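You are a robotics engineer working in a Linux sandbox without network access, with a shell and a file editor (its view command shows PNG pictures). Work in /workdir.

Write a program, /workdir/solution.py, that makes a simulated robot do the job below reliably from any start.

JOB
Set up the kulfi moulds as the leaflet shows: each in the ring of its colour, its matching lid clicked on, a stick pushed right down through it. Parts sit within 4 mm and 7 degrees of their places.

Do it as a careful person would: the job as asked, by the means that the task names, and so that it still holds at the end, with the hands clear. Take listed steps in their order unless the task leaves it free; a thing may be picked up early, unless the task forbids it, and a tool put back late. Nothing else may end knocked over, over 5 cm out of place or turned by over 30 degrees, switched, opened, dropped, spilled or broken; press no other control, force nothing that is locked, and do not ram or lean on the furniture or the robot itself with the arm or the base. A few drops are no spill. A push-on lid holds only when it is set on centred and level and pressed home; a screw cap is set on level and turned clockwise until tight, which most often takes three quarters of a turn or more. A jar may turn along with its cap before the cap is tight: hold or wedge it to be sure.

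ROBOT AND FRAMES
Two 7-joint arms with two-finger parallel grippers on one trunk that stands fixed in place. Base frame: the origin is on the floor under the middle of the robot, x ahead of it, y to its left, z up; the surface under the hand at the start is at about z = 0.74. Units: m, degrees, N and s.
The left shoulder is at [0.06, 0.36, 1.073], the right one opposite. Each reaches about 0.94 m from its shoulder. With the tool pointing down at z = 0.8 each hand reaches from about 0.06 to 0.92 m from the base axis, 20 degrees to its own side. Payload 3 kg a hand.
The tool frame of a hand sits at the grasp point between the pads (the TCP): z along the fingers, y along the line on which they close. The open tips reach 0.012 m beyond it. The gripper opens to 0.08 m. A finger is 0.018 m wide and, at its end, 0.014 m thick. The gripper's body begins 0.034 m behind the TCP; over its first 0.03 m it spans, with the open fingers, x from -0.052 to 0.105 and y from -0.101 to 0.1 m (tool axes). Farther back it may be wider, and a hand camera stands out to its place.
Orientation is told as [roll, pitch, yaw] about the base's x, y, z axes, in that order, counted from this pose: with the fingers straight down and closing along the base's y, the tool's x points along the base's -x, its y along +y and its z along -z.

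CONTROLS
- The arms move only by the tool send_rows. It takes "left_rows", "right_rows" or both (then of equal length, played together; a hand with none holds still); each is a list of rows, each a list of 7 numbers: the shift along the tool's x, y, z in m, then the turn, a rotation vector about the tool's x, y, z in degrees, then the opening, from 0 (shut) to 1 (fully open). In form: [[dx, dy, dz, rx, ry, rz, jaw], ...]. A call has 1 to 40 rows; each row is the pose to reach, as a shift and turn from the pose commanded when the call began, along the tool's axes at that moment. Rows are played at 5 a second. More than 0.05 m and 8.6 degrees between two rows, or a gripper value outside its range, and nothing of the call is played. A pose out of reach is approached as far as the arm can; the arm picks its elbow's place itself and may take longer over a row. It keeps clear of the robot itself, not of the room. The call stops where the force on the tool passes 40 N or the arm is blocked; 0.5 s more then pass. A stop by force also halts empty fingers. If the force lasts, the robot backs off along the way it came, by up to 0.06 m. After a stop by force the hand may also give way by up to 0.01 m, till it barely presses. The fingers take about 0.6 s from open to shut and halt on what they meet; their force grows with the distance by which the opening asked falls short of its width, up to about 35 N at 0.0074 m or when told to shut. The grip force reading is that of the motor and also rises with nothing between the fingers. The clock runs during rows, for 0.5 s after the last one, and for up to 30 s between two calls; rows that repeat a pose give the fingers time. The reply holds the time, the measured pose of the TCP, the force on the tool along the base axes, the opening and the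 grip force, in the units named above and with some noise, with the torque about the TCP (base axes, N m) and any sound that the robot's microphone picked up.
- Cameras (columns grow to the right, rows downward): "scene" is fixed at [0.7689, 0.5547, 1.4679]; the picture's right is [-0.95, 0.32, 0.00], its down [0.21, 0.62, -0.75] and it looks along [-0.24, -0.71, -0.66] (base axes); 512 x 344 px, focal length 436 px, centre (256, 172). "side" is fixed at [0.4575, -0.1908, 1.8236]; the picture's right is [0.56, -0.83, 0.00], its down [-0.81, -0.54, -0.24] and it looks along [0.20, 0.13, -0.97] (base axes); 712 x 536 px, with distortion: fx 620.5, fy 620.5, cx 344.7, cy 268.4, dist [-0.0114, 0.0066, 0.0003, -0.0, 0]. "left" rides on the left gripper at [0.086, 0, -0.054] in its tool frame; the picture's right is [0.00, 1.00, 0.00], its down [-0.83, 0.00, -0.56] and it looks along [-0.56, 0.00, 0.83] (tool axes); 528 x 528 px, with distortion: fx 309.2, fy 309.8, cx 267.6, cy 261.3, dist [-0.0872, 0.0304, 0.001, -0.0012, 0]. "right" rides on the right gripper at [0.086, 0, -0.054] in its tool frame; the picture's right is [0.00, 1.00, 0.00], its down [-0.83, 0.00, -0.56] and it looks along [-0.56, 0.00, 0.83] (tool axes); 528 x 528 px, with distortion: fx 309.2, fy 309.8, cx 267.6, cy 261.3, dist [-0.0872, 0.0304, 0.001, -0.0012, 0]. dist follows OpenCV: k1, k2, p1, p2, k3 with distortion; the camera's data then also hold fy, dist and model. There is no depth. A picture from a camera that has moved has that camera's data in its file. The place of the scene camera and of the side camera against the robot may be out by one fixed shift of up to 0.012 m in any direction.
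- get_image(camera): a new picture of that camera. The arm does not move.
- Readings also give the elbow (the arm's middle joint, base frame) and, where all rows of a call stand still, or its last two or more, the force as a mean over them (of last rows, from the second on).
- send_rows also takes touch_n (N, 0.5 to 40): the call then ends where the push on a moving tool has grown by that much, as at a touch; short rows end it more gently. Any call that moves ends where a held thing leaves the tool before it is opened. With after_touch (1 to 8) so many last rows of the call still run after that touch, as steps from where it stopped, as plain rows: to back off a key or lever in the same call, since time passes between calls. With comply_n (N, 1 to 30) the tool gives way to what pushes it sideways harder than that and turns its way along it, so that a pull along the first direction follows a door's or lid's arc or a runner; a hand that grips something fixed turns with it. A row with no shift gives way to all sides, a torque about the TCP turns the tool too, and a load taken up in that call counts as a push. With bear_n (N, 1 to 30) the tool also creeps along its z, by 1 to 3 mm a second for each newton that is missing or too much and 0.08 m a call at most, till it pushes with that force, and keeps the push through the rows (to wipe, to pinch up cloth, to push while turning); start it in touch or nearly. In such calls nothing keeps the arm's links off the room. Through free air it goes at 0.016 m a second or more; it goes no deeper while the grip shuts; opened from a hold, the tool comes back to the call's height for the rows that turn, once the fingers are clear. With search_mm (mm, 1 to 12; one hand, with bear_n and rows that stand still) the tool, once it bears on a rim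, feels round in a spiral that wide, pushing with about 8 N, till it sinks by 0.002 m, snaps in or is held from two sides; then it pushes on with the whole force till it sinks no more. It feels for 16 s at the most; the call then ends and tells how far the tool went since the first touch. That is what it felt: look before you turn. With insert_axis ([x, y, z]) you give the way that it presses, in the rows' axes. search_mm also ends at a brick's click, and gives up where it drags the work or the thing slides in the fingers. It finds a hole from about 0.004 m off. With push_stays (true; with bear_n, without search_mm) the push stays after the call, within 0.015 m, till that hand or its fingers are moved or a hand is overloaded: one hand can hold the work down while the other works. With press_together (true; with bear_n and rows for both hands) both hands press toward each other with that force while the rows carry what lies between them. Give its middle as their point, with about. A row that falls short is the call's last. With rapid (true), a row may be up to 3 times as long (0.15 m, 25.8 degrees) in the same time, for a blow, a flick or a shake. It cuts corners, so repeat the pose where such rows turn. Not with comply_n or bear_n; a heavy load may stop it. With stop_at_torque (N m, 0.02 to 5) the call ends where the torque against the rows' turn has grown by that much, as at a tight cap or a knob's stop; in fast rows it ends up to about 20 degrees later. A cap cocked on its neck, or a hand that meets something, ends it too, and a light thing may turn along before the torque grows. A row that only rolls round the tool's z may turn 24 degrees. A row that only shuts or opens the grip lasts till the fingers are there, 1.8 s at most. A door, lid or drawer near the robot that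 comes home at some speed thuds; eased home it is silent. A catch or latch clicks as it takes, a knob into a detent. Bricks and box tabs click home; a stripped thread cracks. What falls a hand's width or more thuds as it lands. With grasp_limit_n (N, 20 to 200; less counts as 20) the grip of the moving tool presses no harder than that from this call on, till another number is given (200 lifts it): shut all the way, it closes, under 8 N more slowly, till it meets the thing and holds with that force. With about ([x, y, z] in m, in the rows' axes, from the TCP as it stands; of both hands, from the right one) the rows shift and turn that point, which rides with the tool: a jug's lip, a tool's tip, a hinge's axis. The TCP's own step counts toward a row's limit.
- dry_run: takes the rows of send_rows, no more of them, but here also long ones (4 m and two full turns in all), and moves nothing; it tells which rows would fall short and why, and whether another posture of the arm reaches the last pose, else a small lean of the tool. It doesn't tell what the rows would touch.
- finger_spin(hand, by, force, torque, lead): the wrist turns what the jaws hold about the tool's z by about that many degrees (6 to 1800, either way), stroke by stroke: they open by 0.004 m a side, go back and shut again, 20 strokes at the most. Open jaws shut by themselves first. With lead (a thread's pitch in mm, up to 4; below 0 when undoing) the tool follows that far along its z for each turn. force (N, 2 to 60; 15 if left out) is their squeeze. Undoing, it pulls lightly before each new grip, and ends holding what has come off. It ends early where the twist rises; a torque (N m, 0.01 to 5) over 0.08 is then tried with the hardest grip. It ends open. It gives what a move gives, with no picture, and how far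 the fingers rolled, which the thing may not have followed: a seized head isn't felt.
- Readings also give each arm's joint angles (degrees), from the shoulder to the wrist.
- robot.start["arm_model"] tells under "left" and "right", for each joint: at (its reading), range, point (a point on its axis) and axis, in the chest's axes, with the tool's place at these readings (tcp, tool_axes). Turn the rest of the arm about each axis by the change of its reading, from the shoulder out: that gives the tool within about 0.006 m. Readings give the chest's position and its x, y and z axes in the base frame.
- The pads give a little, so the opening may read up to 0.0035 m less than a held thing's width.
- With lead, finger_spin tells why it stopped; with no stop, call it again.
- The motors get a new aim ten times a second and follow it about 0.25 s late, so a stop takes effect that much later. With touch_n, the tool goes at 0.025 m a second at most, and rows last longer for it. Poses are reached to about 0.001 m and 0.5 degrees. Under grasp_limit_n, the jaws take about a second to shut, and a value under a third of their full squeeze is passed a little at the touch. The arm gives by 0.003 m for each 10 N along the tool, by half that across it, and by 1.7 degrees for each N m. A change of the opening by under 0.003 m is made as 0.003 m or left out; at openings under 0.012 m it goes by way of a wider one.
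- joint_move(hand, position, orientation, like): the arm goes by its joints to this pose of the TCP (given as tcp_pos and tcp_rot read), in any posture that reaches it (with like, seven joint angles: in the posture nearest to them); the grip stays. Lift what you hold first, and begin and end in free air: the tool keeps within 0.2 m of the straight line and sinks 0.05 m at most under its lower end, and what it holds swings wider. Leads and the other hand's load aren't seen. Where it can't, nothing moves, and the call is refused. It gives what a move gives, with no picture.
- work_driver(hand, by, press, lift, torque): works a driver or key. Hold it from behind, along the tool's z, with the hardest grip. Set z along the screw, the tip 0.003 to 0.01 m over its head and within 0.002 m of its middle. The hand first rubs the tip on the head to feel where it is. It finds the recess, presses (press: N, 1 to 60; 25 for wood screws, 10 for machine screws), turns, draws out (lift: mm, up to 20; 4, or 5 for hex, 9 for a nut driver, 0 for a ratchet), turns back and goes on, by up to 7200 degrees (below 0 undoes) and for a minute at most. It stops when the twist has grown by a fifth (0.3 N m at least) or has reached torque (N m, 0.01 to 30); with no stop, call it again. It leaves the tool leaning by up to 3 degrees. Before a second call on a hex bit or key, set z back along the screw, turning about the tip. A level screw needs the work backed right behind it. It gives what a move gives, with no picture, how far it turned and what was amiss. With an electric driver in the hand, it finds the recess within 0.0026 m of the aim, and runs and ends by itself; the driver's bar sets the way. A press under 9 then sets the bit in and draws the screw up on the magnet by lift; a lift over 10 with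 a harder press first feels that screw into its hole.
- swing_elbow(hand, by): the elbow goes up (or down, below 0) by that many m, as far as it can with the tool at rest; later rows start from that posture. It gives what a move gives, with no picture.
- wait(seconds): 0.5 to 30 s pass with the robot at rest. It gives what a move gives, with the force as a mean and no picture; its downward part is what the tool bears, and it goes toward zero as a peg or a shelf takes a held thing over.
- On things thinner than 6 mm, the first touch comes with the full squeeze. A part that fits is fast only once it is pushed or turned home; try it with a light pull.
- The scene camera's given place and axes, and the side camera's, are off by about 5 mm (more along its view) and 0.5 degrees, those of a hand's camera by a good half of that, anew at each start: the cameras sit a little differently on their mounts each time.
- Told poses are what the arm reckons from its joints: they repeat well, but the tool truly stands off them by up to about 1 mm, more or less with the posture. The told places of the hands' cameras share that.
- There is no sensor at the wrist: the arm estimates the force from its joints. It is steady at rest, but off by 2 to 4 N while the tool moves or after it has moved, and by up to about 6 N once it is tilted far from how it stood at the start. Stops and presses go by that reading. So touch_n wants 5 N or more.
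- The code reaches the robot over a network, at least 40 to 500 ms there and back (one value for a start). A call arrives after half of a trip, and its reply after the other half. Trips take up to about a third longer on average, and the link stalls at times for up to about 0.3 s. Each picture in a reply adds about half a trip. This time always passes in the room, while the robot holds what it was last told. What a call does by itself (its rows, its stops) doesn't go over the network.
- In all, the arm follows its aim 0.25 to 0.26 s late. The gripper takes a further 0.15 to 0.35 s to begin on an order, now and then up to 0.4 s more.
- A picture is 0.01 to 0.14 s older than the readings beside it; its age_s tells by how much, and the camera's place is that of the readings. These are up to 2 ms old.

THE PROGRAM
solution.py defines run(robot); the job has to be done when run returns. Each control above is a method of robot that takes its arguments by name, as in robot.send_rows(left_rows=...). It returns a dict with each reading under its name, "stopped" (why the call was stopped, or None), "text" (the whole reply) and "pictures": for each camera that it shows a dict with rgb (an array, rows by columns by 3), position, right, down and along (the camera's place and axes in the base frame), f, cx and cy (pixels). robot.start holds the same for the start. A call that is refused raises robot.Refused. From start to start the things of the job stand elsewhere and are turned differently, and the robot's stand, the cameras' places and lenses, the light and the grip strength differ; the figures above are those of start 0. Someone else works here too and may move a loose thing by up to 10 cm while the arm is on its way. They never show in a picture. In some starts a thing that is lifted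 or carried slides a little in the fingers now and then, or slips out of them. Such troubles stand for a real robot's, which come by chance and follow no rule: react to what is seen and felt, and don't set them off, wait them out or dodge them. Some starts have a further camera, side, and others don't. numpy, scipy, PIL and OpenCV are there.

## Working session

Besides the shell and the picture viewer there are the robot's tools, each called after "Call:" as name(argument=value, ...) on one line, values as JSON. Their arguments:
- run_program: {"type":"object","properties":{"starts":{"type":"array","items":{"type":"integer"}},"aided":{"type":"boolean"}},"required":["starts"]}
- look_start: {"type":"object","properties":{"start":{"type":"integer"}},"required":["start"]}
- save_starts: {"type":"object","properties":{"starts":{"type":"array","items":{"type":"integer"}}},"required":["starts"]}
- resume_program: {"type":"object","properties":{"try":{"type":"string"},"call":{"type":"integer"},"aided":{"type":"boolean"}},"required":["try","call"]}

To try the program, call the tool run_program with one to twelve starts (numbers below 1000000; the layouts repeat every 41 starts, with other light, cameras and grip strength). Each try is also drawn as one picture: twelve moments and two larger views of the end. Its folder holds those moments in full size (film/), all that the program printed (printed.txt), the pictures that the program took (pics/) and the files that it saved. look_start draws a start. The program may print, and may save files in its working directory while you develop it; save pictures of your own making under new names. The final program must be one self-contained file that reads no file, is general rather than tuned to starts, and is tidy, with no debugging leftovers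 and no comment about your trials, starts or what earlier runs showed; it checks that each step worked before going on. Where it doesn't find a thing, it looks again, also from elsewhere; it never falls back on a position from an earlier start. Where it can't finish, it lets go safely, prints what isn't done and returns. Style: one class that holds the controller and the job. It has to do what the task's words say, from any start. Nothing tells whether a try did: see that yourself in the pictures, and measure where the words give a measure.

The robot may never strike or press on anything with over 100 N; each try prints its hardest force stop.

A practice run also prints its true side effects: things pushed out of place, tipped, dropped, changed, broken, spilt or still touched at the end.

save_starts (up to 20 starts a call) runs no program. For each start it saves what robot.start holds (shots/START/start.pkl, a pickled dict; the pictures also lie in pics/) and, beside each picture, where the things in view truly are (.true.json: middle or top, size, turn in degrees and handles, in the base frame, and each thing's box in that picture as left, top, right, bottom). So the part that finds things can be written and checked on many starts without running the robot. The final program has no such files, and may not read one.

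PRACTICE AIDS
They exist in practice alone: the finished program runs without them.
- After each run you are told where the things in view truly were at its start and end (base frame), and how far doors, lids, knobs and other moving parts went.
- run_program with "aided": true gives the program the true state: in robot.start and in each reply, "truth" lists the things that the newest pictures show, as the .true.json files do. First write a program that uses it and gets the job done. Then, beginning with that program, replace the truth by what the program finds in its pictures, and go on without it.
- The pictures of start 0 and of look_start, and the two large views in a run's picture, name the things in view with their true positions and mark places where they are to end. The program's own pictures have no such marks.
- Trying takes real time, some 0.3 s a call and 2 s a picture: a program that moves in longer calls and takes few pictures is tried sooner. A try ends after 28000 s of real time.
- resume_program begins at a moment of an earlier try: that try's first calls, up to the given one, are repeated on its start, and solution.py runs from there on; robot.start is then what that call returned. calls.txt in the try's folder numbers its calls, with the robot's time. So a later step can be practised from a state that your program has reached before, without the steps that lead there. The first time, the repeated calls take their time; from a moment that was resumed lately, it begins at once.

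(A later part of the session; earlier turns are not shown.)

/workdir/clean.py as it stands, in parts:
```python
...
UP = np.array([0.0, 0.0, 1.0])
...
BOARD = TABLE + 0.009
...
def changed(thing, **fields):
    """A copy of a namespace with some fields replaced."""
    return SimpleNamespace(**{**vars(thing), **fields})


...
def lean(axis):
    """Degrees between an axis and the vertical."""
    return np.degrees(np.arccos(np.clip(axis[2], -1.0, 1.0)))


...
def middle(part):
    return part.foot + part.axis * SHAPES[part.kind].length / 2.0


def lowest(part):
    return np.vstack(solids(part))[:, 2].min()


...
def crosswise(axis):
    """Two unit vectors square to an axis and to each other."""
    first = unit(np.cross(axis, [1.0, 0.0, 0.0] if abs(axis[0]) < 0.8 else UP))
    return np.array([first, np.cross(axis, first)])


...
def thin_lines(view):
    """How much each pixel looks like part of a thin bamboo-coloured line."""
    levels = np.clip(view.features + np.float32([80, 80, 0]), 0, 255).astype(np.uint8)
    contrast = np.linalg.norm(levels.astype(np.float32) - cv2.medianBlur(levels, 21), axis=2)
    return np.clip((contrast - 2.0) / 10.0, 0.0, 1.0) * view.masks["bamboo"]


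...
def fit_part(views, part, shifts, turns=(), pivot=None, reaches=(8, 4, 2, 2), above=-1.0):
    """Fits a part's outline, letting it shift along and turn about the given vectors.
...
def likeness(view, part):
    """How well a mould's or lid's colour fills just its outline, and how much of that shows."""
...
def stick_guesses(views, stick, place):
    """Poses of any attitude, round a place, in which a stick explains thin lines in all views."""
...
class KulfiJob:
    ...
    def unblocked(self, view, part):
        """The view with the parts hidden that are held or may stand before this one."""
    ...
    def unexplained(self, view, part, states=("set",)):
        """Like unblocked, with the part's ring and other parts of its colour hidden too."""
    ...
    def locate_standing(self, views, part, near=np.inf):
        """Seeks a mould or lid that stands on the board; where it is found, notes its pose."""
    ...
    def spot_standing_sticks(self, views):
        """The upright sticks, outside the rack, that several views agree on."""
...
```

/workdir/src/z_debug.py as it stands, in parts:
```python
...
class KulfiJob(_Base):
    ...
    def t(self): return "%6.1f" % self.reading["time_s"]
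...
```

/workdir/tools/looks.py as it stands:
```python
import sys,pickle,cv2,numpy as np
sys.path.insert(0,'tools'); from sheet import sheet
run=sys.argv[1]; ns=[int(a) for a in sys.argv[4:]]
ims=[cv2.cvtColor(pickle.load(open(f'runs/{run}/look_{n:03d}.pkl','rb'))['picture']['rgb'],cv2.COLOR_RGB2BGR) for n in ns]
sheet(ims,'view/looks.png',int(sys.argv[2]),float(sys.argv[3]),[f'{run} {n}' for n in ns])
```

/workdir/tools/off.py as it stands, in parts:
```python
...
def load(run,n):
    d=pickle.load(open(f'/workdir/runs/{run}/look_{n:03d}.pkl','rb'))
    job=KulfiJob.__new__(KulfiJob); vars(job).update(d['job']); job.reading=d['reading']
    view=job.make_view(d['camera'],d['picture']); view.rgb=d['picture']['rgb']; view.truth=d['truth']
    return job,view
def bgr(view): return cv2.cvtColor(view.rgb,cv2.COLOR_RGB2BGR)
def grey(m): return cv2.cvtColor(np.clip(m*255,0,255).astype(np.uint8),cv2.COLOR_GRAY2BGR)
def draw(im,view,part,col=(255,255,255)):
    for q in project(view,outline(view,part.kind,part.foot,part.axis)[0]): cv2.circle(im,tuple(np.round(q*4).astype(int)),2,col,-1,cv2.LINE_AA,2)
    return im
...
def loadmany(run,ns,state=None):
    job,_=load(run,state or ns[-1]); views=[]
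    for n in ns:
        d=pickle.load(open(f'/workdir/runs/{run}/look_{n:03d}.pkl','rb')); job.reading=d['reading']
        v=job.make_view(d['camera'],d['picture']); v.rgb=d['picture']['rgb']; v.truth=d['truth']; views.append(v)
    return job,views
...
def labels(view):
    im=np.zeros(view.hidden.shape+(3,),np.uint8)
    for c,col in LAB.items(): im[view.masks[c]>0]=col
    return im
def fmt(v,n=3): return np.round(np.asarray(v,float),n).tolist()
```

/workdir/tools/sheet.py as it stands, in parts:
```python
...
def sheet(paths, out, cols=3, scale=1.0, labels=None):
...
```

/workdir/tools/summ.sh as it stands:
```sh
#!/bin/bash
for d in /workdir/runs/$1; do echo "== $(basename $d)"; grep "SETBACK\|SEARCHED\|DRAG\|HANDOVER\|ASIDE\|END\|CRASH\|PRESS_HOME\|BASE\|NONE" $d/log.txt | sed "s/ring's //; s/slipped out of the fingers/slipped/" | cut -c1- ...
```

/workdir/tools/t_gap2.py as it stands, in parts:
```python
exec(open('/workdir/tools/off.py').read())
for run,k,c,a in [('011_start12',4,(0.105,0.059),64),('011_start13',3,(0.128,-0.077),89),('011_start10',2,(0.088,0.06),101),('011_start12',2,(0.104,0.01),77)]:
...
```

```bash
cd /workdir; L=runs/012_start22/log.txt; awk '$1+0>882 && $1+0<940{f=1} $1+0>=940{f=0} f' $L | sed 's/ q \[[^]]*\]//' | cut -c1-170 | grep  "send" | head -30; python3 tools/looks.py 012_start22 4 0.7 119 120 121 122 123 124 125 126
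```

```text
 882.8  send r 9 [0.6538, 0.1123, 1.0018] [50.1, 21.3] F [0.0, 0.4, 0.1] w 0.0042 33.8 foot [0.6498, 0.108, 0.8903]   
 885.2  send r 4 [0.6547, 0.1128, 0.9602] [50.1, 21.3] F [-0.2, 1.3, 1.4] w 0.0042 34.1 foot [0.651, 0.1082, 0.8533]   
 887.5  send r 3 [0.6529, 0.1129, 0.9602] [50.1, 21.3] F [1.0, 0.6, 1.5] w 0.0042 34.0 foot [0.6505, 0.1096, 0.8527]   
 890.1  send r 7 [0.6539, 0.1123, 0.9468] [50.1, 21.6] F [-1.3, 0.8, 1.9] w 0.0042 33.9 foot [0.6518, 0.1095, 0.8393] 6.0 STOP stopped in row 7 (right hand): the force on
 894.6  send r 14 [0.6553, 0.1132, 0.9126] [50.0, 22.4] F [-0.5, 0.6, 20.1] w 0.0046 33.7 foot [0.6544, 0.1113, 0.8051]   
 898.4  send r 14 [0.6536, 0.1125, 0.8622] [50.1, 21.7] F [-3.0, -0.1, 11.3] w 0.0046 33.7 foot [0.6516, 0.1098, 0.7547]   
 900.0  send r 3 [0.6536, 0.1125, 0.862] [50.0, 21.9] F [-2.7, -0.2, 14.9] w 0.0046 34.2 foot [0.652, 0.11, 0.7545]   
 901.7  send r 4 [0.6535, 0.1126, 0.8621] [50.1, 21.6] F [-2.0, 1.1, 6.9] w 0.0046 34.4 foot [0.6514, 0.1098, 0.7546]   
 903.3  send r 3 [0.6535, 0.1126, 0.8622] [50.1, 21.6] F [-1.4, 1.6, 4.9] w 0.0046 34.0 foot [0.6514, 0.1098, 0.7547]   
 905.1  send r 3 [0.6534, 0.1126, 0.8614] [50.1, 21.6] F [-1.4, 1.8, 0.7] w 0.0205 0.1    
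 907.4  send r 7 [0.6531, 0.1123, 0.9307] [50.1, 21.6] F [-0.3, 1.8, -0.2] w 0.0205 0.0    
 909.5  send r 5 [0.653, 0.1102, 0.9215] [39.8, 0.2] F [-1.0, 1.3, 1.3] w 0.0 22.7    
 911.8  send r 10 [0.6535, 0.1101, 0.9058] [39.8, 0.3] F [0.3, -0.1, 0.4] w 0.0 23.5  6.0 STOP stopped in row 7 (right hand): the force on the tool changed by as much as 
 913.8  send r 5 [0.6536, 0.1102, 0.901] [39.8, 0.5] F [0.1, 0.6, 8.3] w 0.0 23.8    
 915.6  send r 4 [0.6537, 0.1103, 0.8973] [39.8, 0.5] F [-0.6, 0.6, 7.3] w 0.0 24.0    
 917.1  send r 3 [0.6537, 0.1101, 0.8951] [39.8, 0.5] F [-0.7, 1.4, 9.9] w 0.0 23.2    
 918.7  send r 3 [0.6537, 0.1104, 0.8949] [39.8, 0.2] F [-1.4, -0.4, 15.1] w 0.0 23.5    
 920.4  send r 4 [0.6536, 0.1106, 0.8952] [39.8, 0.0] F [-1.0, -0.1, 4.8] w 0.0 23.1    
 922.6  send r 6 [0.6529, 0.11, 0.933] [39.8, -0.1] F [-0.1, 0.2, -2.6] w 0.0 23.8    
 927.9  send r 21 [0.4014, -0.4512, 1.0488] [0.1, 0.2] F [-0.9, 1.3, -0.2] w 0.0 23.3    
 938.6  send l 18 [0.7629, 0.0593, 0.9588] [-50.0, 0.1] F [-0.9, 0.8, -1.2] w 0.0217 0.1    
```

View /workdir/view/looks.png

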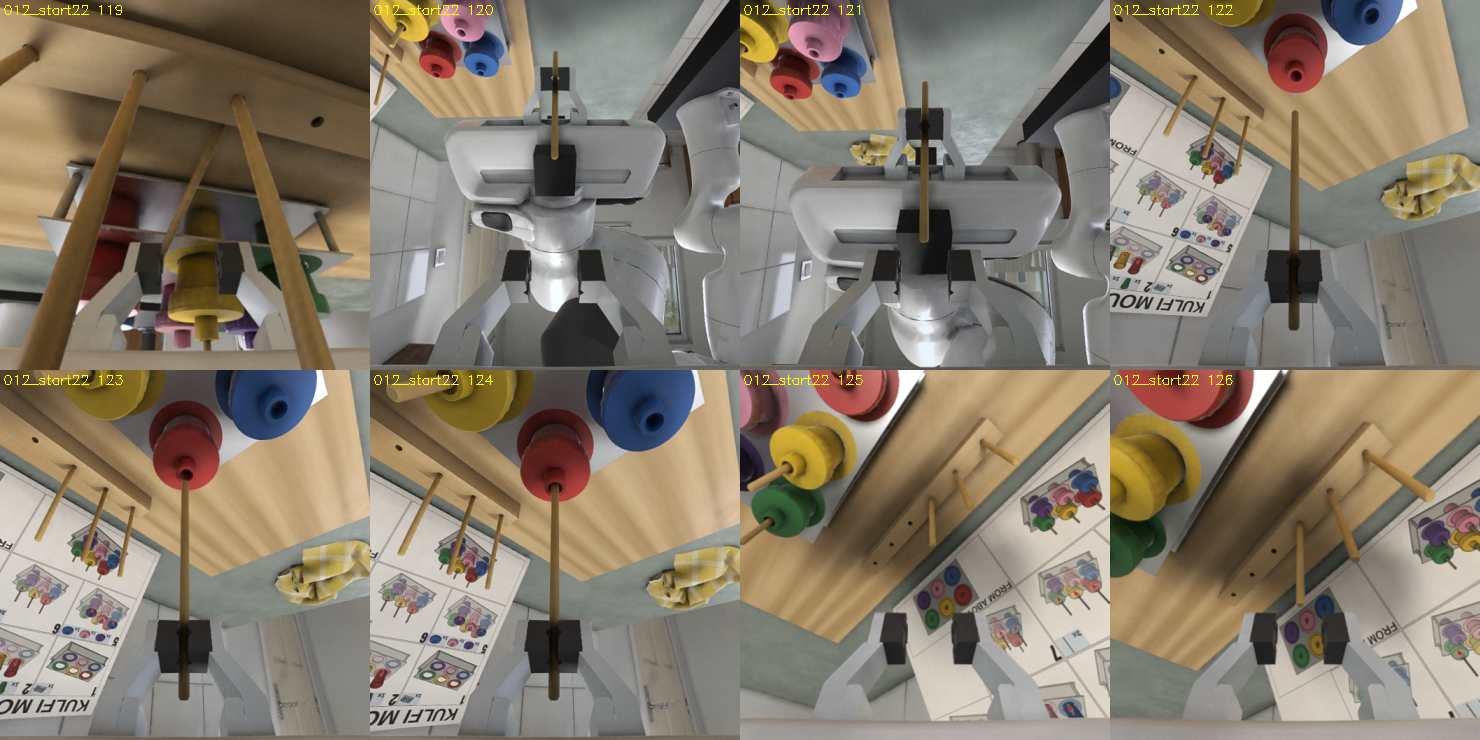

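```bash
cd /workdir; cat > tools/tr.py <<'E'
import sys,pickle
run,pat=sys.argv[1:3]
for n in sys.argv[3:]:
    d=pickle.load(open(f'/workdir/runs/{run}/look_{int(n):03d}.pkl','rb'))
    print(n,[(t['name'],t['centre'],t['tilt']) for t in d['truth'] if any(p in t['name'] for p in pat.split(',')) and (t['tilt']>2 or 'stick' not in t['name'])])
E
python3 tools/tr.py 012_start22 "yellow mould" 114 117 118 119 120 122 125; L=runs/012_start22/log.txt;  awk '$1+0>1250 && $1+0<1300{f=1} $1+0>=1300{f=0} f' $L | sed 's/ q \[[^]]*\]//' | cut -c1-170 | head -40; tools/summ.sh '012_start2[345]' 140 | grep -v "PLAN.*NONE\|no hand" | head -90
```

```text
114 [('yellow mould', [0.65, 0.04, 0.792], 0), ('yellow mould lid', [0.65, 0.04, 0.834], 0)]
117 [('yellow mould', [0.65, 0.04, 0.792], 0), ('yellow mould lid', [0.65, 0.04, 0.834], 0)]
118 [('yellow mould', [0.65, 0.04, 0.792], 0), ('yellow mould lid', [0.65, 0.04, 0.834], 0)]
119 [('yellow mould', [0.65, 0.04, 0.792], 0), ('yellow mould lid', [0.65, 0.04, 0.834], 0)]
120 [('yellow mould', [0.65, 0.041, 0.795], 13), ('yellow mould lid', [0.648, 0.032, 0.835], 13)]
122 [('yellow mould', [0.65, 0.041, 0.795], 13), ('yellow mould lid', [0.648, 0.032, 0.835], 13)]
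125 [('yellow mould', [0.65, 0.041, 0.795], 13), ('yellow mould lid', [0.648, 0.032, 0.835], 13)]
1252.9  send l 16 [0.7105, 0.1618, 0.9145] [-55.4, 6.6] F [-1.3, -0.5, 1.0] w 0.0255 0.1    
1257.1  send l 16 [0.7213, 0.1484, 0.8898] [-172.9, 13.1] F [-0.6, -0.2, 0.1] w 0.0255 0.0    
1258.7  send l 3 [0.7216, 0.1469, 0.8853] [-187.2, 14.1] F [-2.6, -1.3, -0.2] w 0.0255 0.2    
1260.0  send l 2 [0.7221, 0.1465, 0.8623] [-187.6, 14.0] F [-1.4, -0.5, 0.7] w 0.0255 0.0    
1260.0  look 173 left
SIGHT True support 0.48 blue ring's stick loose [0.6932, 0.1602, 0.7519] lean 89 az 153 err [2.2, -1.8, 0.9] true tilt 90
1262.9  send l 6 [0.7232, 0.1453, 0.8028] [-187.6, 14.0] F [-0.2, -0.2, -0.1] w 0.0255 0.0    
1262.9  look 174 left
SIGHT True support 0.45 blue ring's stick loose [0.6929, 0.1598, 0.7517] lean 89 az 154 err [1.9, -2.2, 0.7] true tilt 90
1267.2  send l 14 [0.723, 0.145, 0.7634] [-187.6, 14.1] F [-1.6, 1.2, 0.4] w 0.0255 0.1  7.0 STOP stopped in row 13 (left hand): the force on the tool changed by as much 
1269.7  send l 5 [0.724, 0.1442, 0.7675] [-187.6, 13.8] F [-1.9, -0.8, 8.5] w 0.0 23.1    
1272.1  send l 3 [0.724, 0.1441, 0.7679] [-187.6, 13.8] F [-0.7, -1.3, -0.2] w 0.0258 0.0    
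1274.2  send l 6 [0.723, 0.1451, 0.803] [-187.5, 14.3] F [-1.3, -1.0, 0.6] w 0.0258 0.1    
1274.2 SETBACK the fingers did not close on the blue ring's stick
PLAN blue ring's stick left BASE depth 0.04 yaw -186 tilt 14 pitch 103   0.8s
1276.7  send l 4 [0.7232, 0.1452, 0.8561] [-187.5, 14.2] F [-1.4, -0.4, -0.2] w 0.0258 0.1    
1278.1  send l 2 [0.723, 0.1444, 0.8614] [-186.6, 13.7] F [-1.4, 0.1, -1.2] w 0.0258 0.0    
1278.1  look 175 left
SIGHT True support 0.43 blue ring's stick loose [0.6942, 0.1607, 0.7512] lean 89 az 154 err [2.2, -1.3, 0.2] true tilt 90
1281.0  send l 6 [0.723, 0.1464, 0.8013] [-186.5, 14.3] F [-1.4, 0.4, -0.6] w 0.0258 0.0    
1281.0  look 176 left
SIGHT False support 0.30 blue ring's stick lost [0.6942, 0.1607, 0.7512] lean 89 az 154 err [2.2, -1.3, 0.2] true tilt 90
  CHANGED loose [0.7501, 0.1329, 0.75] -> blue ring's stick lost [0.6942, 0.1607, 0.7512] lean 89 az 154 err [2.2, -1.3, 0.2] true tilt 90
1283.5  send l 4 [0.7236, 0.1463, 0.8593] [-186.6, 14.1] F [-1.7, 0.0, -0.6] w 0.0798 0.0    
1286.7  send l 11 [0.6864, 0.146, 0.9392] [-117.4, -0.2] F [0.0, -0.1, -0.5] w 0.0798 0.0    
1286.7  look 177 left
1290.8  send l 12 [0.6957, 0.159, 0.979] [-37.3, 0.4] F [-1.3, -1.1, -0.8] w 0.0798 0.1    
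1290.8  look 178 left
1294.9  send l 12 [0.7066, 0.1718, 0.9386] [42.5, -0.1] F [-0.4, 0.9, 0.2] w 0.0798 0.0    
1294.9  look 179 left
SEARCHED blue ring's stick loose [0.6977, 0.1595, 0.7525] lean 89 az 154 err [5.7, -2.5, 1.5] true tilt 90 13s
PLAN blue ring's stick left BASE depth 0.04 yaw -186 tilt 7 pitch 96   0.7s
== 012_start23
 117.9 SETBACK the red mould slipped
SEARCHED red mould loose [0.7852, 0.1655, 0.7857] lean 0 az -31 err [0.2, 1.5, -0.3] true tilt 0 10s
 253.6 SETBACK the green lid slipped
SEARCHED green lid loose [0.6824, -0.1695, 0.7623] lean 0 az 59 err [0.4, -0.5, 1.3] true tilt 0 11s
 512.4 SETBACK the yellow stick slipped
SEARCHED yellow stick loose [0.7842, 0.0041, 0.7483] lean 89 az 106 err [0.2, 0.1, -2.7] true tilt 90 17s
DRAG yellow stick loose [0.7842, 0.0041, 0.7483] lean 89 az 106 err [0.2, 0.1, -2.7] true tilt 90 None 1.3s
 548.6 SETBACK the red stick slipped
SEARCHED red stick loose [0.7532, 0.0187, 0.7887] lean 53 az 176 err [0.2, -0.3, 0.7] true tilt 53 9s
DRAG red stick loose [0.7532, 0.0187, 0.7887] lean 53 az 176 err [0.2, -0.3, 0.7] true tilt 53 None 2.0s
 577.6 SETBACK the purple stick slipped
SEARCHED purple stick loose [0.8185, 0.0099, 0.8112] lean 3 az -2 err [-0.5, -0.1, -0.8] true tilt 3 16s
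DRAG yellow stick loose [0.7842, 0.0041, 0.7483] lean 89 az 106 err [0.2, 0.1, -2.7] true tilt 90 None 1.0s
DRAG red stick loose [0.7532, 0.0187, 0.7887] lean 53 az 176 err [0.2, -0.3, 0.7] true tilt 54 None 1.8s
 654.1 SETBACK the pink stick slipped
SEARCHED pink stick loose [0.749, 0.0318, 0.7941] lean 65 az -162 err [-0.0, 0.8, 1.1] true tilt 65 9s
DRAG pink stick loose [0.749, 0.0318, 0.7941] lean 65 az -162 err [-0.0, 0.8, 1.1] true tilt 65 None 1.7s
DRAG yellow stick loose [0.7842, 0.0041, 0.7483] lean 89 az 106 err [2.2, 0.1, -2.7] true tilt 90 None 1.0s
DRAG red stick loose [0.7532, 0.0187, 0.7887] lean 53 az 176 err [0.2, 1.7, 0.7] true tilt 53 None 1.7s
DRAG pink stick loose [0.749, 0.0318, 0.7941] lean 65 az -162 err [-0.0, 0.8, 1.1] true tilt 65 None 1.7s
SEARCHED yellow stick loose [0.7516, 0.0177, 0.7902] lean 54 az 178 err [-1.4, 0.7, 2.2] true tilt 53 8s
SEARCHED red stick loose [0.7532, 0.0331, 0.7923] lean 65 az -162 err [4.2, 2.1, -0.7] true tilt 65 7s
SEARCHED pink stick loose [0.7841, 0.0047, 0.748] lean 83 az 108 err [2.1, 0.7, -3.0] true tilt 90 8s
DRAG yellow stick loose [0.7516, 0.0177, 0.7902] lean 54 az 178 err [-1.4, 0.7, 2.2] true tilt 53 None 1.6s
DRAG red stick loose [0.7532, 0.0331, 0.7923] lean 65 az -162 err [4.2, 2.1, -0.7] true tilt 65 None 1.6s
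DRAG pink stick loose [0.7841, 0.0047, 0.748] lean 83 az 108 err [2.1, 0.7, -3.0] true tilt 90 None 1.0s
SEARCHED yellow stick loose [0.7542, 0.0337, 0.7917] lean 64 az -162 err [5.2, 2.7, -1.3] true tilt 65 7s
SEARCHED red stick loose [0.738, 0.0182, 0.8001] lean 54 az 178 err [-11.0, -12.8, 7.1] true tilt 65 8s
SEARCHED pink stick loose [0.7838, 0.0049, 0.7478] lean 83 az 108 err [1.8, 0.9, -3.2] true tilt 90 16s
DRAG yellow stick loose [0.7542, 0.0337, 0.7917] lean 64 az -162 err [5.2, 2.7, -1.3] true tilt 65 None 1.5s
DRAG red stick loose [0.738, 0.0182, 0.8001] lean 54 az 178 err [-11.0, -12.8, 7.1] true tilt 65 None 1.7s
DRAG pink stick loose [0.7838, 0.0049, 0.7478] lean 83 az 108 err [1.8, 0.9, -3.2] true tilt 90 None 0.9s
 806.1 END ["yellow stick", "red ring's stick", "pink ring's stick"] 1295s real
== 012_start24
  72.6 SETBACK the green mould slipped
SEARCHED green mould loose [0.7877, 0.2261, 0.7632] lean 92 az 53 err [-0.3, -0.9, 0.2] true tilt 92 12s
PLAN green mould left BASE depth 0.037 yaw 83 tilt -7 pitch 85   0.2s
HANDOVER
 167.3 SETBACK the yellow mould slipped
SEARCHED yellow mould loose [0.6129, 0.018, 0.768] lean 85 az -53 err [-1.1, 1.0, 1.0] true tilt 84 15s
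PLAN yellow mould right BASE depth 0.037 yaw -53 tilt 0 pitch 85   0.1s
HANDOVER
 307.9 SETBACK the purple mould slipped
SEARCHED purple mould loose [0.7171, 0.018, 0.7676] lean 85 az 88 err [-0.9, 1.0, -0.4] true tilt 84 23s
PLAN purple mould right BASE depth 0.037 yaw 118 tilt -7 pitch 77   0.2s
HANDOVER
 442.6 SETBACK the blue mould slipped
SEARCHED blue mould loose [0.7456, 0.2614, 0.7602] lean 85 az 90 err [-0.4, -0.6, 1.2] true tilt 84 22s
PLAN blue mould left BASE depth 0.037 yaw 90 tilt 0 pitch 85   0.1s
HANDOVER
 802.8 SETBACK the yellow stick slipped
SEARCHED yellow stick lost [0.6272, -0.5196, 0.7483] lean 90 az -180 err [-73.8, -291.6, -71.7] true tilt 0 179s
 990.4 SETBACK the yellow stick was not found
SEARCHED yellow stick loose [0.8133, -0.2202, 0.8112] lean 2 az -160 err [-0.7, 0.8, -0.8] true tilt 2 110s
1225.9 SETBACK the pink stick slipped
SEARCHED pink stick loose [0.8162, -0.1006, 0.8101] lean 3 az -48 err [-1.8, 1.4, -1.9] true tilt 3 13s
1334.8 END [] 1993s real
== 012_start25
  98.2 SETBACK the yellow mould slipped
SEARCHED yellow mould loose [0.634, 0.2099, 0.787] lean 0 az -24 err [-0.0, -1.1, 1.0] true tilt 0 10s
SEARCHED red mould loose [0.8672, 0.2313, 0.7683] lean 86 az 44 err [0.2, -0.7, 0.3] true tilt 85 25s
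PLAN red mould left BASE depth 0.037 yaw 24 tilt 14 pitch 99  ["blue ring's mould"] 0.2s
SEARCHED blue mould loose [0.8096, 0.3824, 0.7632] lean 93 az 81 err [-0.4, -0.6, 0.2] true tilt 92 10s
PLAN red mould left BASE depth 0.037 yaw 24 tilt 14 pitch 99   0.1s
HANDOVER
 204.8 SETBACK the red mould could not be made out in the other hand
HANDOVER
 240.9 SETBACK the red mould could not be made out in the fingers
 244.2 SETBACK the red mould could not be made out in the fingers
 247.6 SETBACK the red mould could not be made out in the fingers
ASIDE red mould
PLAN blue mould left BASE depth 0.037 yaw 81 tilt 0 pitch 93   0.1s
HANDOVER
 384.8 SETBACK the blue mould slipped
SEARCHED blue mould loose [0.8109, 0.3839, 0.7635] lean 93 az 80 err [-0.1, -1.1, 0.5] true tilt 92 11s
PLAN blue mould left BASE depth 0.037 yaw 80 tilt 0 pitch 93   0.1s
HANDOVER
 451.0 SETBACK the arm fell short
 451.9 SETBACK the arm fell short
 452.8 SETBACK the arm fell short
ASIDE blue mould
 581.9 SETBACK the red lid slipped
SEARCHED red lid loose [0.6238, -0.2591, 0.7631] lean 2 az -47 err [-0.2, -1.1, 2.1] true tilt 0 11s
 642.5 SETBACK the purple lid slipped
SEARCHED purple lid loose [0.7019, -0.3217, 0.7626] lean 2 az 35 (no truth) 11s
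 736.0 SETBACK the blue lid slipped
SEARCHED blue lid loose [0.6161, -0.1999, 0.7629] lean 1 az 46 err [-0.9, -0.9, 1.9] true tilt 0 11s
1009.9 END [] 1658s real
```

```bash
cd /workdir; L=runs/012_start25/log.txt;  awk '$1+0>88 && $1+0<250{f=1} $1+0>=250{f=0} f' $L | sed 's/ q \[[^]]*\]//' | cut -c1-165 | grep -v "^ *[0-9.]* *send\|PARKED" | head -70;  awk '$1+0>440 && $1+0<454{f=1} $1+0>=454{f=0} f' $L | cut -c1-200
```

```text
  94.0 DROPPED yellow ring's mould [0.6339, 0.2079, 0.9173, -20.0997, -0.2]
  98.2 SETBACK the yellow ring's mould slipped out of the fingers
 100.4  look 18 left
 103.6  look 19 left
 106.8  look 20 left
SEARCHED yellow ring's mould loose [0.634, 0.2099, 0.787] lean 0 az -24 err [-0.0, -1.1, 1.0] true tilt 0 10s
PLAN yellow ring's mould left top depth 0.024 yaw -20 tilt 0 pitch 0   0.5s
 112.7  look 21 left
SIGHT True support 0.97 yellow ring's mould loose [0.6344, 0.2103, 0.7865] lean 0 az 0 err [0.4, -0.7, 0.5] true tilt 0
 114.7  look 22 left
SIGHT True support 0.78 yellow ring's mould loose [0.635, 0.2098, 0.7865] lean 0 az 0 err [1.0, -1.2, 0.5] true tilt 0
 127.5  look 23 left
GRIP yellow ring's mould support 0.76 dfoot [0.5, -0.9, -0.8] dpitch 0.3 lean 0.5 err [0.5, -0.4, 0.7] true tilt 1
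ENTRY yellow ring's mould True [0.7002, -0.01, 0.798] moved [0.5, 0.1, 0.0] 
 129.1  look 24 left
GRIP yellow ring's mould support 0.72 dfoot [-0.3, 0.1, 0.1] dpitch -0.1 lean 1.0 err [0.9, -1.1, -0.1] true tilt 1
 137.7  look 25 left
SITS yellow ring's mould True support 0.93 [-0.5, 0.3, -0.2] lean 0.8 err [1.0, -1.1, 0.3] true tilt 0
PLAN red ring's mould left top depth 0.024 yaw -20 tilt 0 pitch 0   0.3s
 140.5  look 26 left
SIGHT True support 0.77 red ring's mould loose [0.7823, 0.1788, 0.7865] lean 0 az 0 err [0.3, -0.2, 0.5] true tilt 0
 142.5  look 27 left
SIGHT False support 0.77 red ring's mould lost [0.7823, 0.1788, 0.7865] lean 0 az 0 err [-46.7, -85.2, 18.5] true tilt 84
  CHANGED loose [0.7823, 0.1788, 0.749] -> red ring's mould lost [0.7823, 0.1788, 0.7865] lean 0 az 0 err [-46.7, -85.2, 18.5] true tilt 84
 146.3  look 28 left
 149.4  look 29 left
 152.6  look 30 left
 156.2  look 31 left
 159.4  look 32 left
 162.6  look 33 left
SEARCHED red ring's mould loose [0.8672, 0.2313, 0.7683] lean 86 az 44 err [0.2, -0.7, 0.3] true tilt 85 25s
PLAN red ring's mould left BASE depth 0.037 yaw 24 tilt 14 pitch 99  ["blue ring's mould"] 0.2s
PLAN blue ring's mould left top depth 0.024 yaw 0 tilt 0 pitch 0   0.3s
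 166.6  look 34 left
SIGHT False support 0.94 blue ring's mould lost [0.8065, 0.3193, 0.7865] lean 0 az 0 err [-3.5, -63.7, 23.5] true tilt 92
  CHANGED loose [0.8065, 0.3193, 0.749] -> blue ring's mould lost [0.8065, 0.3193, 0.7865] lean 0 az 0 err [-3.5, -63.7, 23.5] true tilt 92
 168.5  look 35 left
 171.7  look 36 left
 174.9  look 37 left
SEARCHED blue ring's mould loose [0.8096, 0.3824, 0.7632] lean 93 az 81 err [-0.4, -0.6, 0.2] true tilt 92 10s
PLAN red ring's mould left BASE depth 0.037 yaw 24 tilt 14 pitch 99   0.1s
 181.8  look 38 left
SIGHT True support 0.95 red ring's mould loose [0.8668, 0.2318, 0.7685] lean 87 az 44 err [-0.2, -0.2, 0.5] true tilt 85
 183.6  look 39 left
SIGHT True support 0.97 red ring's mould loose [0.8657, 0.2313, 0.7695] lean 87 az 44 err [-1.3, -0.7, 1.5] true tilt 85
HANDOVER
 202.8  look 40 right
SIGHT True support 0.71 red ring's mould held [0.4696, -0.0086, 0.9549] lean 44 az -90 err [-0.4, 7.4, -2.1] true tilt 45
 204.8  look 41 right
SIGHT None support 0.35 red ring's mould held [0.4699, -0.0106, 0.9539] lean 50 az -90 err [-0.1, 5.4, -3.1] true tilt 46
 204.8 SETBACK the red ring's mould could not be made out in the other hand
HANDOVER
 214.8  look 42 right
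SIGHT True support 0.72 red ring's mould held [0.4697, -0.0092, 0.954] lean 44 az -90 err [-0.3, 6.8, -2.0] true tilt 46
 216.8  look 43 right
SIGHT True support 0.51 red ring's mould held [0.4695, -0.0179, 0.9549] lean 49 az -91 err [-0.5, -1.9, -1.1] true tilt 46
  CHANGED held [0.4701, 0.018, 0.929] -> red ring's mould held [0.4695, -0.0179, 0.9549] lean 49 az -91 err [-0.5, -1.9, -1.1] true tilt 46
 240.9  look 44 right
GRIP red ring's mould support 0.26 dfoot [0.0, 0.0, 0.0] dpitch 0.0 lean 0.0 err [0.3, 1.1, -7.1] true tilt 5
 240.9 SETBACK the red ring's mould could not be made out in the fingers
 244.2  look 45 right
GRIP red ring's mould support 0.30 dfoot [0.0, 0.0, 0.0] dpitch 0.0 lean 0.2 err [0.5, 0.9, -6.7] true tilt 5
 244.2 SETBACK the red ring's mould could not be made out in the fingers
 247.6  look 46 right
GRIP red ring's mould support 0.30 dfoot [0.0, 0.0, 0.0] dpitch 0.0 lean 0.7 err [0.5, 1.4, -6.4] true tilt 5
 247.6 SETBACK the red ring's mould could not be made out in the fingers
ASIDE red ring's mould
 441.1  send l 13 [0.4051, 0.4219, 1.0479] [-6.3, 3.6] F [0.0, 0.2, 0.0] w 0.0661 0.0 q [-142.0, 51.0, 135.0, 155.0, -37.0, 67.0, 13.0]    
 442.1  send l 2 [0.3994, 0.4496, 1.0495] [0.0, 0.0] F [0.0, -0.4, 1.9] w 0.0661 0.0 q [-141.0, 52.0, 132.0, 152.0, -38.0, 72.0, 17.0]    
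 448.1 PARKED left [-68.0, 56.0, 91.0, 147.0, -32.0, 19.0, -47.0] -> [-5.0, -35.0, -10.0, 155.0, -6.0, 60.0, -9.0] [0.3997, 0.4496, 1.0504, 0.2, 0.0]  
 451.0  send r 11 [0.6249, 0.0544, 0.9203] [42.5, 2.5] F [-0.7, 1.0, 0.1] w 0.0409 20.1 q [164.0, -80.0, -93.0, 87.0, -81.0, 85.0, 28.0] foot [0.6257, 0.0554, 0.8579]   
 451.0 SETBACK the arm fell short
 451.9  send r 2 [0.6246, 0.0545, 0.9206] [42.7, 2.6] F [-0.2, 1.2, 0.3] w 0.0409 20.4 q [164.0, -80.0, -93.0, 87.0, -81.0, 85.0, 28.0] foot [0.6254, 0.0557, 0.8582]   
 451.9 SETBACK the arm fell short
 452.8  send r 2 [0.6246, 0.0545, 0.9207] [42.7, 2.6] F [-0.4, 1.2, 0.4] w 0.0409 20.5 q [164.0, -80.0, -93.0, 87.0, -81.0, 85.0, 28.0] foot [0.6254, 0.0557, 0.8583]   
 452.8 SETBACK the arm fell short
ASIDE blue ring's mould
```

```bash
cd /workdir; L=runs/012_start25/log.txt;  awk '$1+0>137 && $1+0<144{f=1} $1+0>=144{f=0} f' $L | sed 's/ q \[[^]]*\]//' | cut -c1-165 | grep send; python3 tools/tr.py 012_start25 "red mould,blue mould,purple" 25 26 27 28;  awk '$1+0>410 && $1+0<442{f=1} $1+0>=442{f=0} f' $L | grep "send r\|PARK" | cut -c1-170;  python3 tools/looks.py 012_start25 4 0.7 26 27 40 41 42 43 44 45
```

```text
 137.7  send l 7 [0.7009, -0.0098, 0.8878] [-39.8, 0.1] F [-0.5, -0.6, 0.9] w 0.0563 0.1    
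 140.5  send l 8 [0.7817, 0.1804, 0.9127] [-20.0, -0.1] F [0.1, 0.8, 1.4] w 0.0641 0.1    
 142.5  send l 6 [0.7818, 0.1789, 0.852] [-20.0, -0.1] F [0.4, -0.7, -0.1] w 0.0641 0.1    
 143.7  send l 2 [0.782, 0.179, 0.8582] [-20.0, 0.0] F [0.1, -0.5, 0.0] w 0.08 0.1    
25 [('red mould', [0.782, 0.179, 0.786], 0), ('blue mould', [0.806, 0.318, 0.786], 0), ('purple mould', [0.706, 0.18, 0.786], 0), ('red mould lid', [0.616, -0.29, 0.761], 0), ('blue mould lid', [0.616, -0.2, 0.761], 0)]
26 [('red mould', [0.782, 0.179, 0.786], 0), ('blue mould', [0.806, 0.318, 0.786], 0), ('purple mould', [0.706, 0.18, 0.786], 0), ('red mould lid', [0.616, -0.29, 0.761], 0), ('blue mould lid', [0.616, -0.2, 0.761], 0)]
27 [('red mould', [0.829, 0.264, 0.768], 84), ('blue mould', [0.81, 0.338, 0.789], 29), ('purple mould', [0.706, 0.18, 0.786], 0), ('red mould lid', [0.616, -0.29, 0.761], 0), ('blue mould lid', [0.616, -0.2, 0.761], 0)]
28 [('red mould', [0.867, 0.232, 0.768], 85), ('blue mould', [0.81, 0.383, 0.763], 92), ('purple mould', [0.706, 0.18, 0.786], 0), ('red mould lid', [0.616, -0.29, 0.761], 0), ('blue mould lid', [0.616, -0.2, 0.761], 0)]
 424.5  send r 13 [0.4629, -0.1281, 1.0387] [83.6, 44.1] F [2.7, -0.8, 2.9] w 0.0641 0.0 q [85.0, -39.0, -64.0, 154.0, 11.0, 23.0, -73.0]    
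 425.4  send r 2 [0.4682, -0.1035, 1.0377] [89.9, 47.2] F [2.0, -0.8, 1.9] w 0.0641 0.1 q [94.0, -40.0, -71.0, 150.0, 12.0, 26.0, -79.0]    
 427.4  send r 6 [0.4666, -0.0515, 0.9985] [90.0, 47.4] F [2.2, 0.2, 0.3] w 0.0641 0.0 q [112.0, -38.0, -82.0, 148.0, 16.0, 15.0, -81.0]    
 430.4  send r 11 [0.4681, -0.0285, 0.9707] [89.9, 47.4] F [3.0, -1.0, 1.7] w 0.0641 0.1 q [123.0, -40.0, -90.0, 147.0, 17.0, 10.0, -82.0]  7.0  
 433.5  send r 5 [0.4683, -0.0285, 0.9708] [89.9, 47.4] F [3.3, -0.9, 1.6] w 0.04 17.2 q [123.0, -39.0, -90.0, 147.0, 17.0, 10.0, -82.0]    
```

View /workdir/view/looks.png

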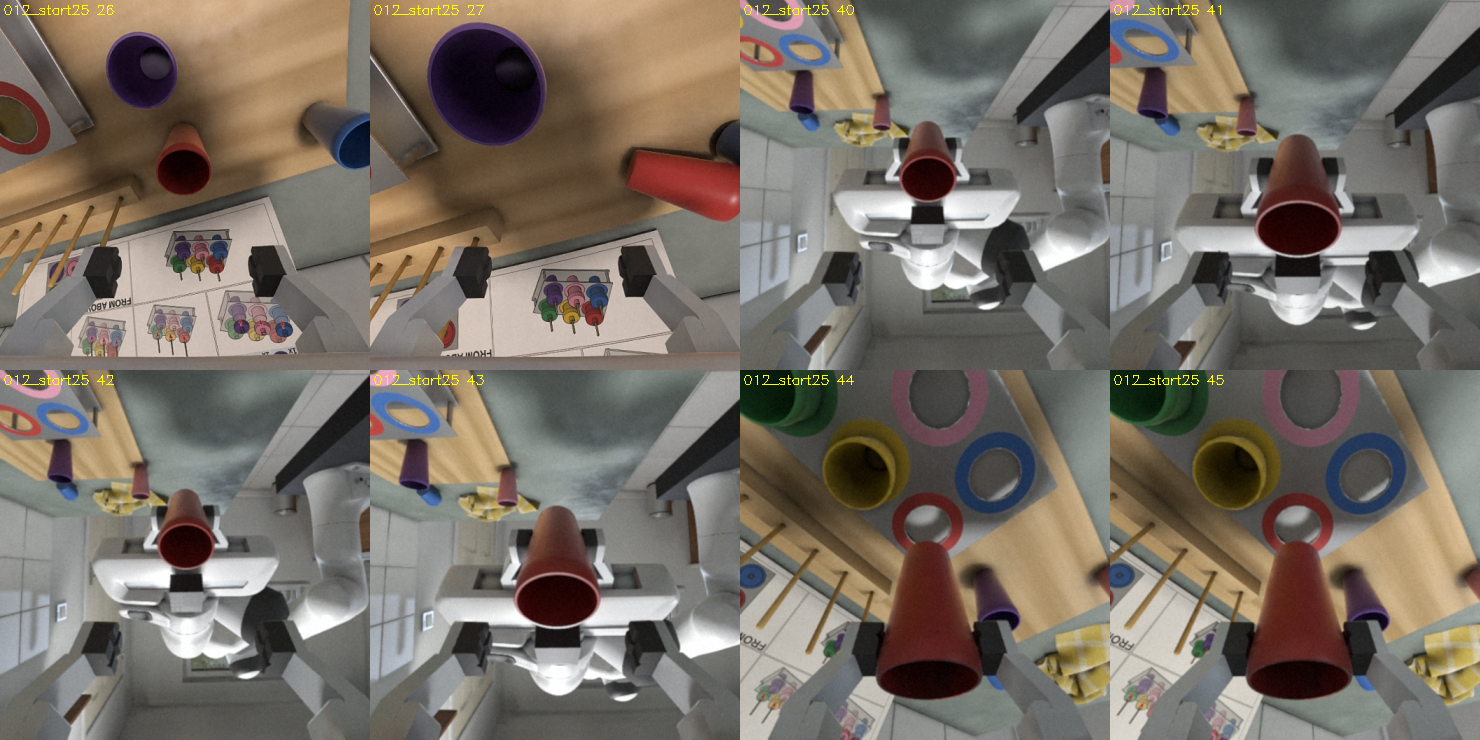

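```bash
cd /workdir; grep -n "DROPPED yellow ring's stick" -A12 runs/012_start24/log.txt | sed 's/ q \[[^]]*\]//' | cut -c1-150; grep -n " look \|SEARCHED" runs/012_start22/log.txt | sed -n 1,32p | awk '{printf "%s ",$3 $4}'; cat > tools/t_x.py <<'E'
exec(open('/workdir/tools/off.py').read())
job,views=loadmany('012_start22',list(range(1,11)),11)
part=[p for p in job.parts if p.name=="yellow ring's mould"][0]
true=changed(part,foot=np.array([0.542,0.274,BOARD]),axis=UP)
for i,v in enumerate(views): print(i+1,fmt(likeness(job.unexplained(v,true),true),2),fmt(likeness(job.unexplained(v,true),changed(true,kind='lid',foot=true.foot+0.05*UP)),2))
print(job.locate_standing(views,part))
ims=[]
for v in views[5:10]:
    ims+= [draw(bgr(v),v,true),labels(v)]
sheet(ims,'view/looks.png',4,0.7)
E
python3 tools/t_x.py
```

```text
594: 800.9 DROPPED yellow ring's stick [0.8155, -0.219, 0.9663, 49.8003, 0.2]
595- 802.8  send r 5 [0.8155, -0.219, 0.9663] [49.8, 0.2] F [-0.2, -1.2, -1.1] w 0.0 25.9    
596- 802.8 SETBACK the yellow ring's stick slipped out of the fingers
597- 805.0  send r 7 [0.8157, -0.202, 0.9387] [90.8, -0.1] F [-0.9, -1.7, -1.1] w 0.08 0.1    
598- 805.0  look 115 right
599- 808.4  send r 12 [0.8173, -0.2185, 0.9792] [10.5, 0.0] F [-1.0, -0.5, -2.0] w 0.08 0.1    
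600- 808.4  look 116 right
601- 811.9  send r 12 [0.8211, -0.2359, 0.9387] [-69.6, -0.4] F [0.1, -0.2, -0.6] w 0.08 0.0    
602- 811.9  look 117 right
603- 814.1  send r 4 [0.7935, -0.1744, 0.9386] [-64.5, 0.5] F [-0.1, -1.0, -0.2] w 0.08 0.1    
604- 814.1  look 118 right
605- 817.6  send r 12 [0.79, -0.1588, 0.9789] [15.4, 0.3] F [-0.6, -1.9, -0.6] w 0.08 0.1    
606- 817.6  look 119 right
look1 look2 look3 look4 look5 look6 look7 look8 look9 look10 look11 look12 look13 look14 look15 look16 look17 look18 look19 look20 look21 look22 look23 look24 look25 ring'smould look26 look27 look28 look29 look30 look31 1 [0.0, 0.0] [0.0, 0.0]
2 [0.83, 1.0] [0.11, 1.0]
3 [0.91, 0.54] [0.11, 0.56]
4 [0.0, 0.0] [0.0, 0.0]
5 [0.0, 0.0] [0.0, 0.0]
6 [0.0, 0.0] [0.0, 0.0]
7 [0.0, 0.0] [0.0, 0.0]
8 [0.0, 0.0] [0.0, 0.0]
9 [0.0, 0.0] [0.0, 0.0]
10 [0.36, 1.0] [0.46, 1.0]
True
```

View /workdir/view/looks.png

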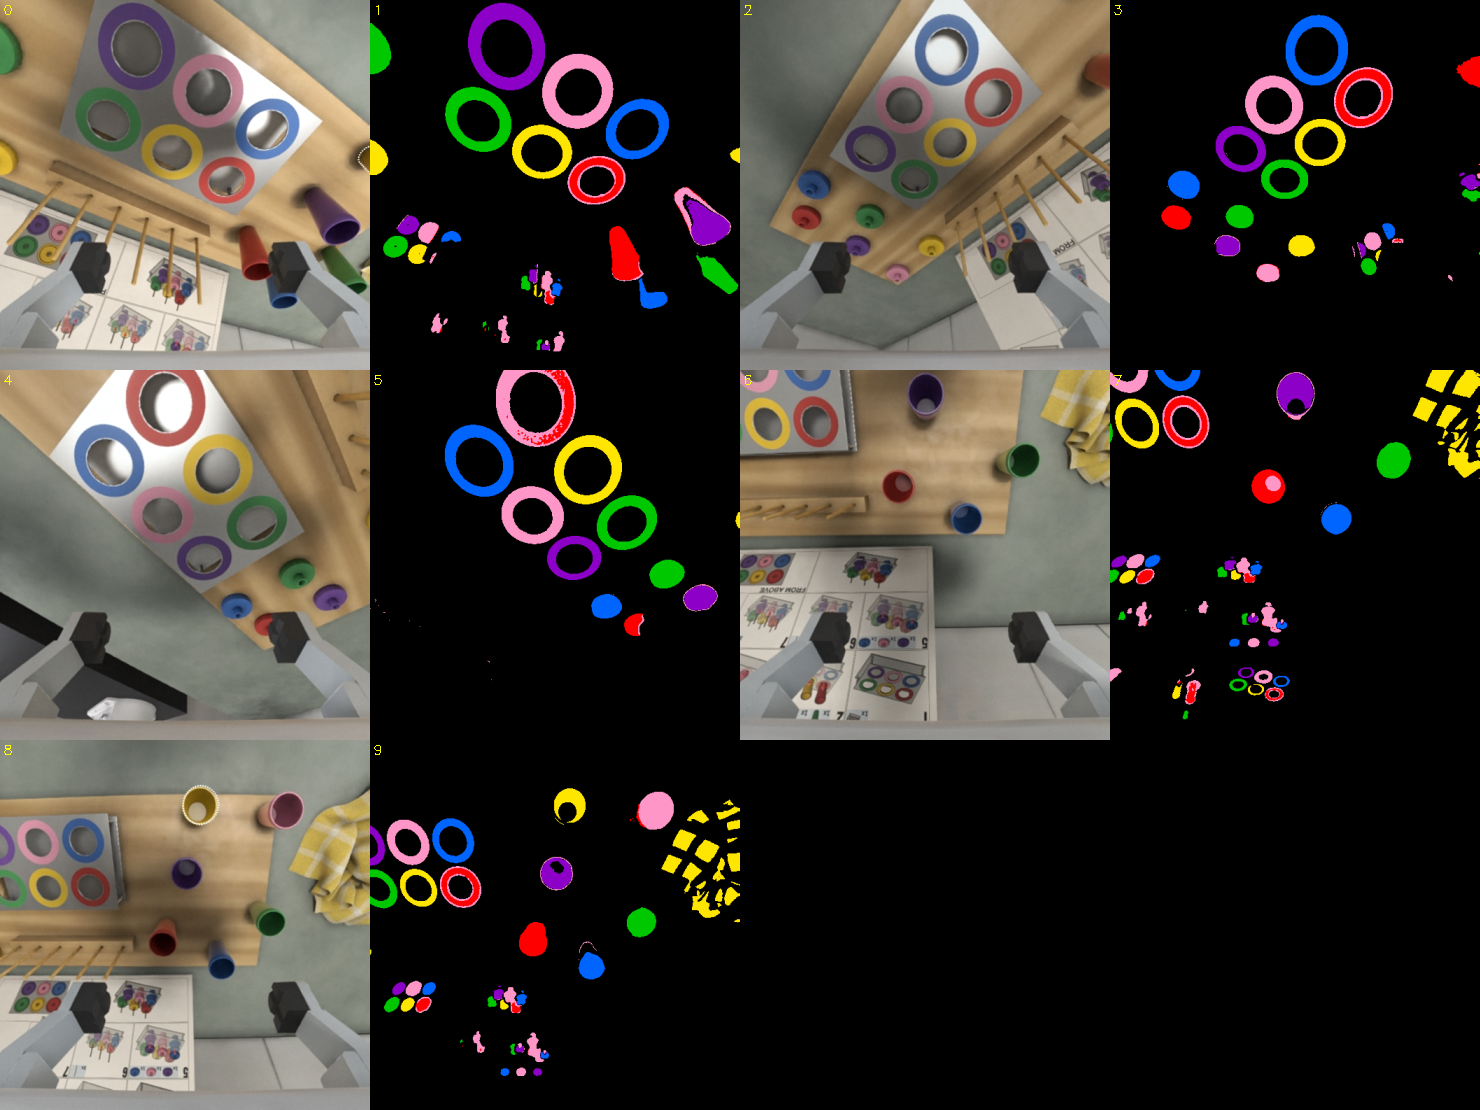

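```bash
cd /workdir; cat > tools/t_x.py <<'E'
exec(open('/workdir/tools/off.py').read())
job,views=loadmany('012_start24',[115,116,117])
part=[p for p in job.parts if p.name=="yellow ring's stick"][0]
print(fmt(middle(part)),[(t['centre'],t['tilt']) for t in views[0].truth if 'stick' in t['name']])
ov=[job.unexplained(v,changed(part,foot=None),('loose','set')) for v in views]
for g in stick_guesses(ov,part,middle(part)[:2]):
    f=fit_part([job.unblocked(v,g) for v in views],g,0.006*np.eye(3),0.1*crosswise(g.axis)); print(fmt(middle(g)),fmt(middle(f)),lean(f.axis),f.support,lowest(f))
print([(fmt(middle(s)),s.support) for s in job.spot_standing_sticks(views)])
sheet([bgr(v) for v in views]+[grey(thin_lines(v)*(1-v.hidden)+0.3*v.hidden) for v in ov],'view/looks.png',3,0.8)
E
python3 tools/t_x.py
```

```text
[0.815, -0.219, 0.919] [([0.816, -0.06, 0.811], 0), ([0.816, -0.1, 0.811], 0), ([0.816, -0.14, 0.811], 0), ([0.816, -0.18, 0.811], 0), ([0.814, -0.221, 0.812], 2), ([0.701, -0.228, 0.82], 0)]
[0.812, -0.219, 0.822] [0.812, -0.219, 0.821] 2.0079634942190068 0.5564516129032258 0.758950224634237
[0.937, -0.249, 0.786] [0.936, -0.246, 0.788] 27.2453767725255 0.3253012048192771 0.7308124602226781
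[0.953, -0.247, 0.768] [0.956, -0.248, 0.765] 25.828546511648977 0.4375 0.7072635525724535
[0.739, -0.204, 0.763] [0.738, -0.2, 0.756] 89.91920233364765 0.6222222222222222 0.7533926350632376
[([0.815, -0.057, 0.812], np.float64(0.8552631578947368)), ([0.815, -0.098, 0.812], np.float64(0.9436619718309859)), ([0.815, -0.178, 0.812], np.float64(0.8765432098765432)), ([0.815, -0.138, 0.812], np.float64(0.7857142857142857)), ([0.812, -0.22, 0.812], np.float64(0.575))]
```

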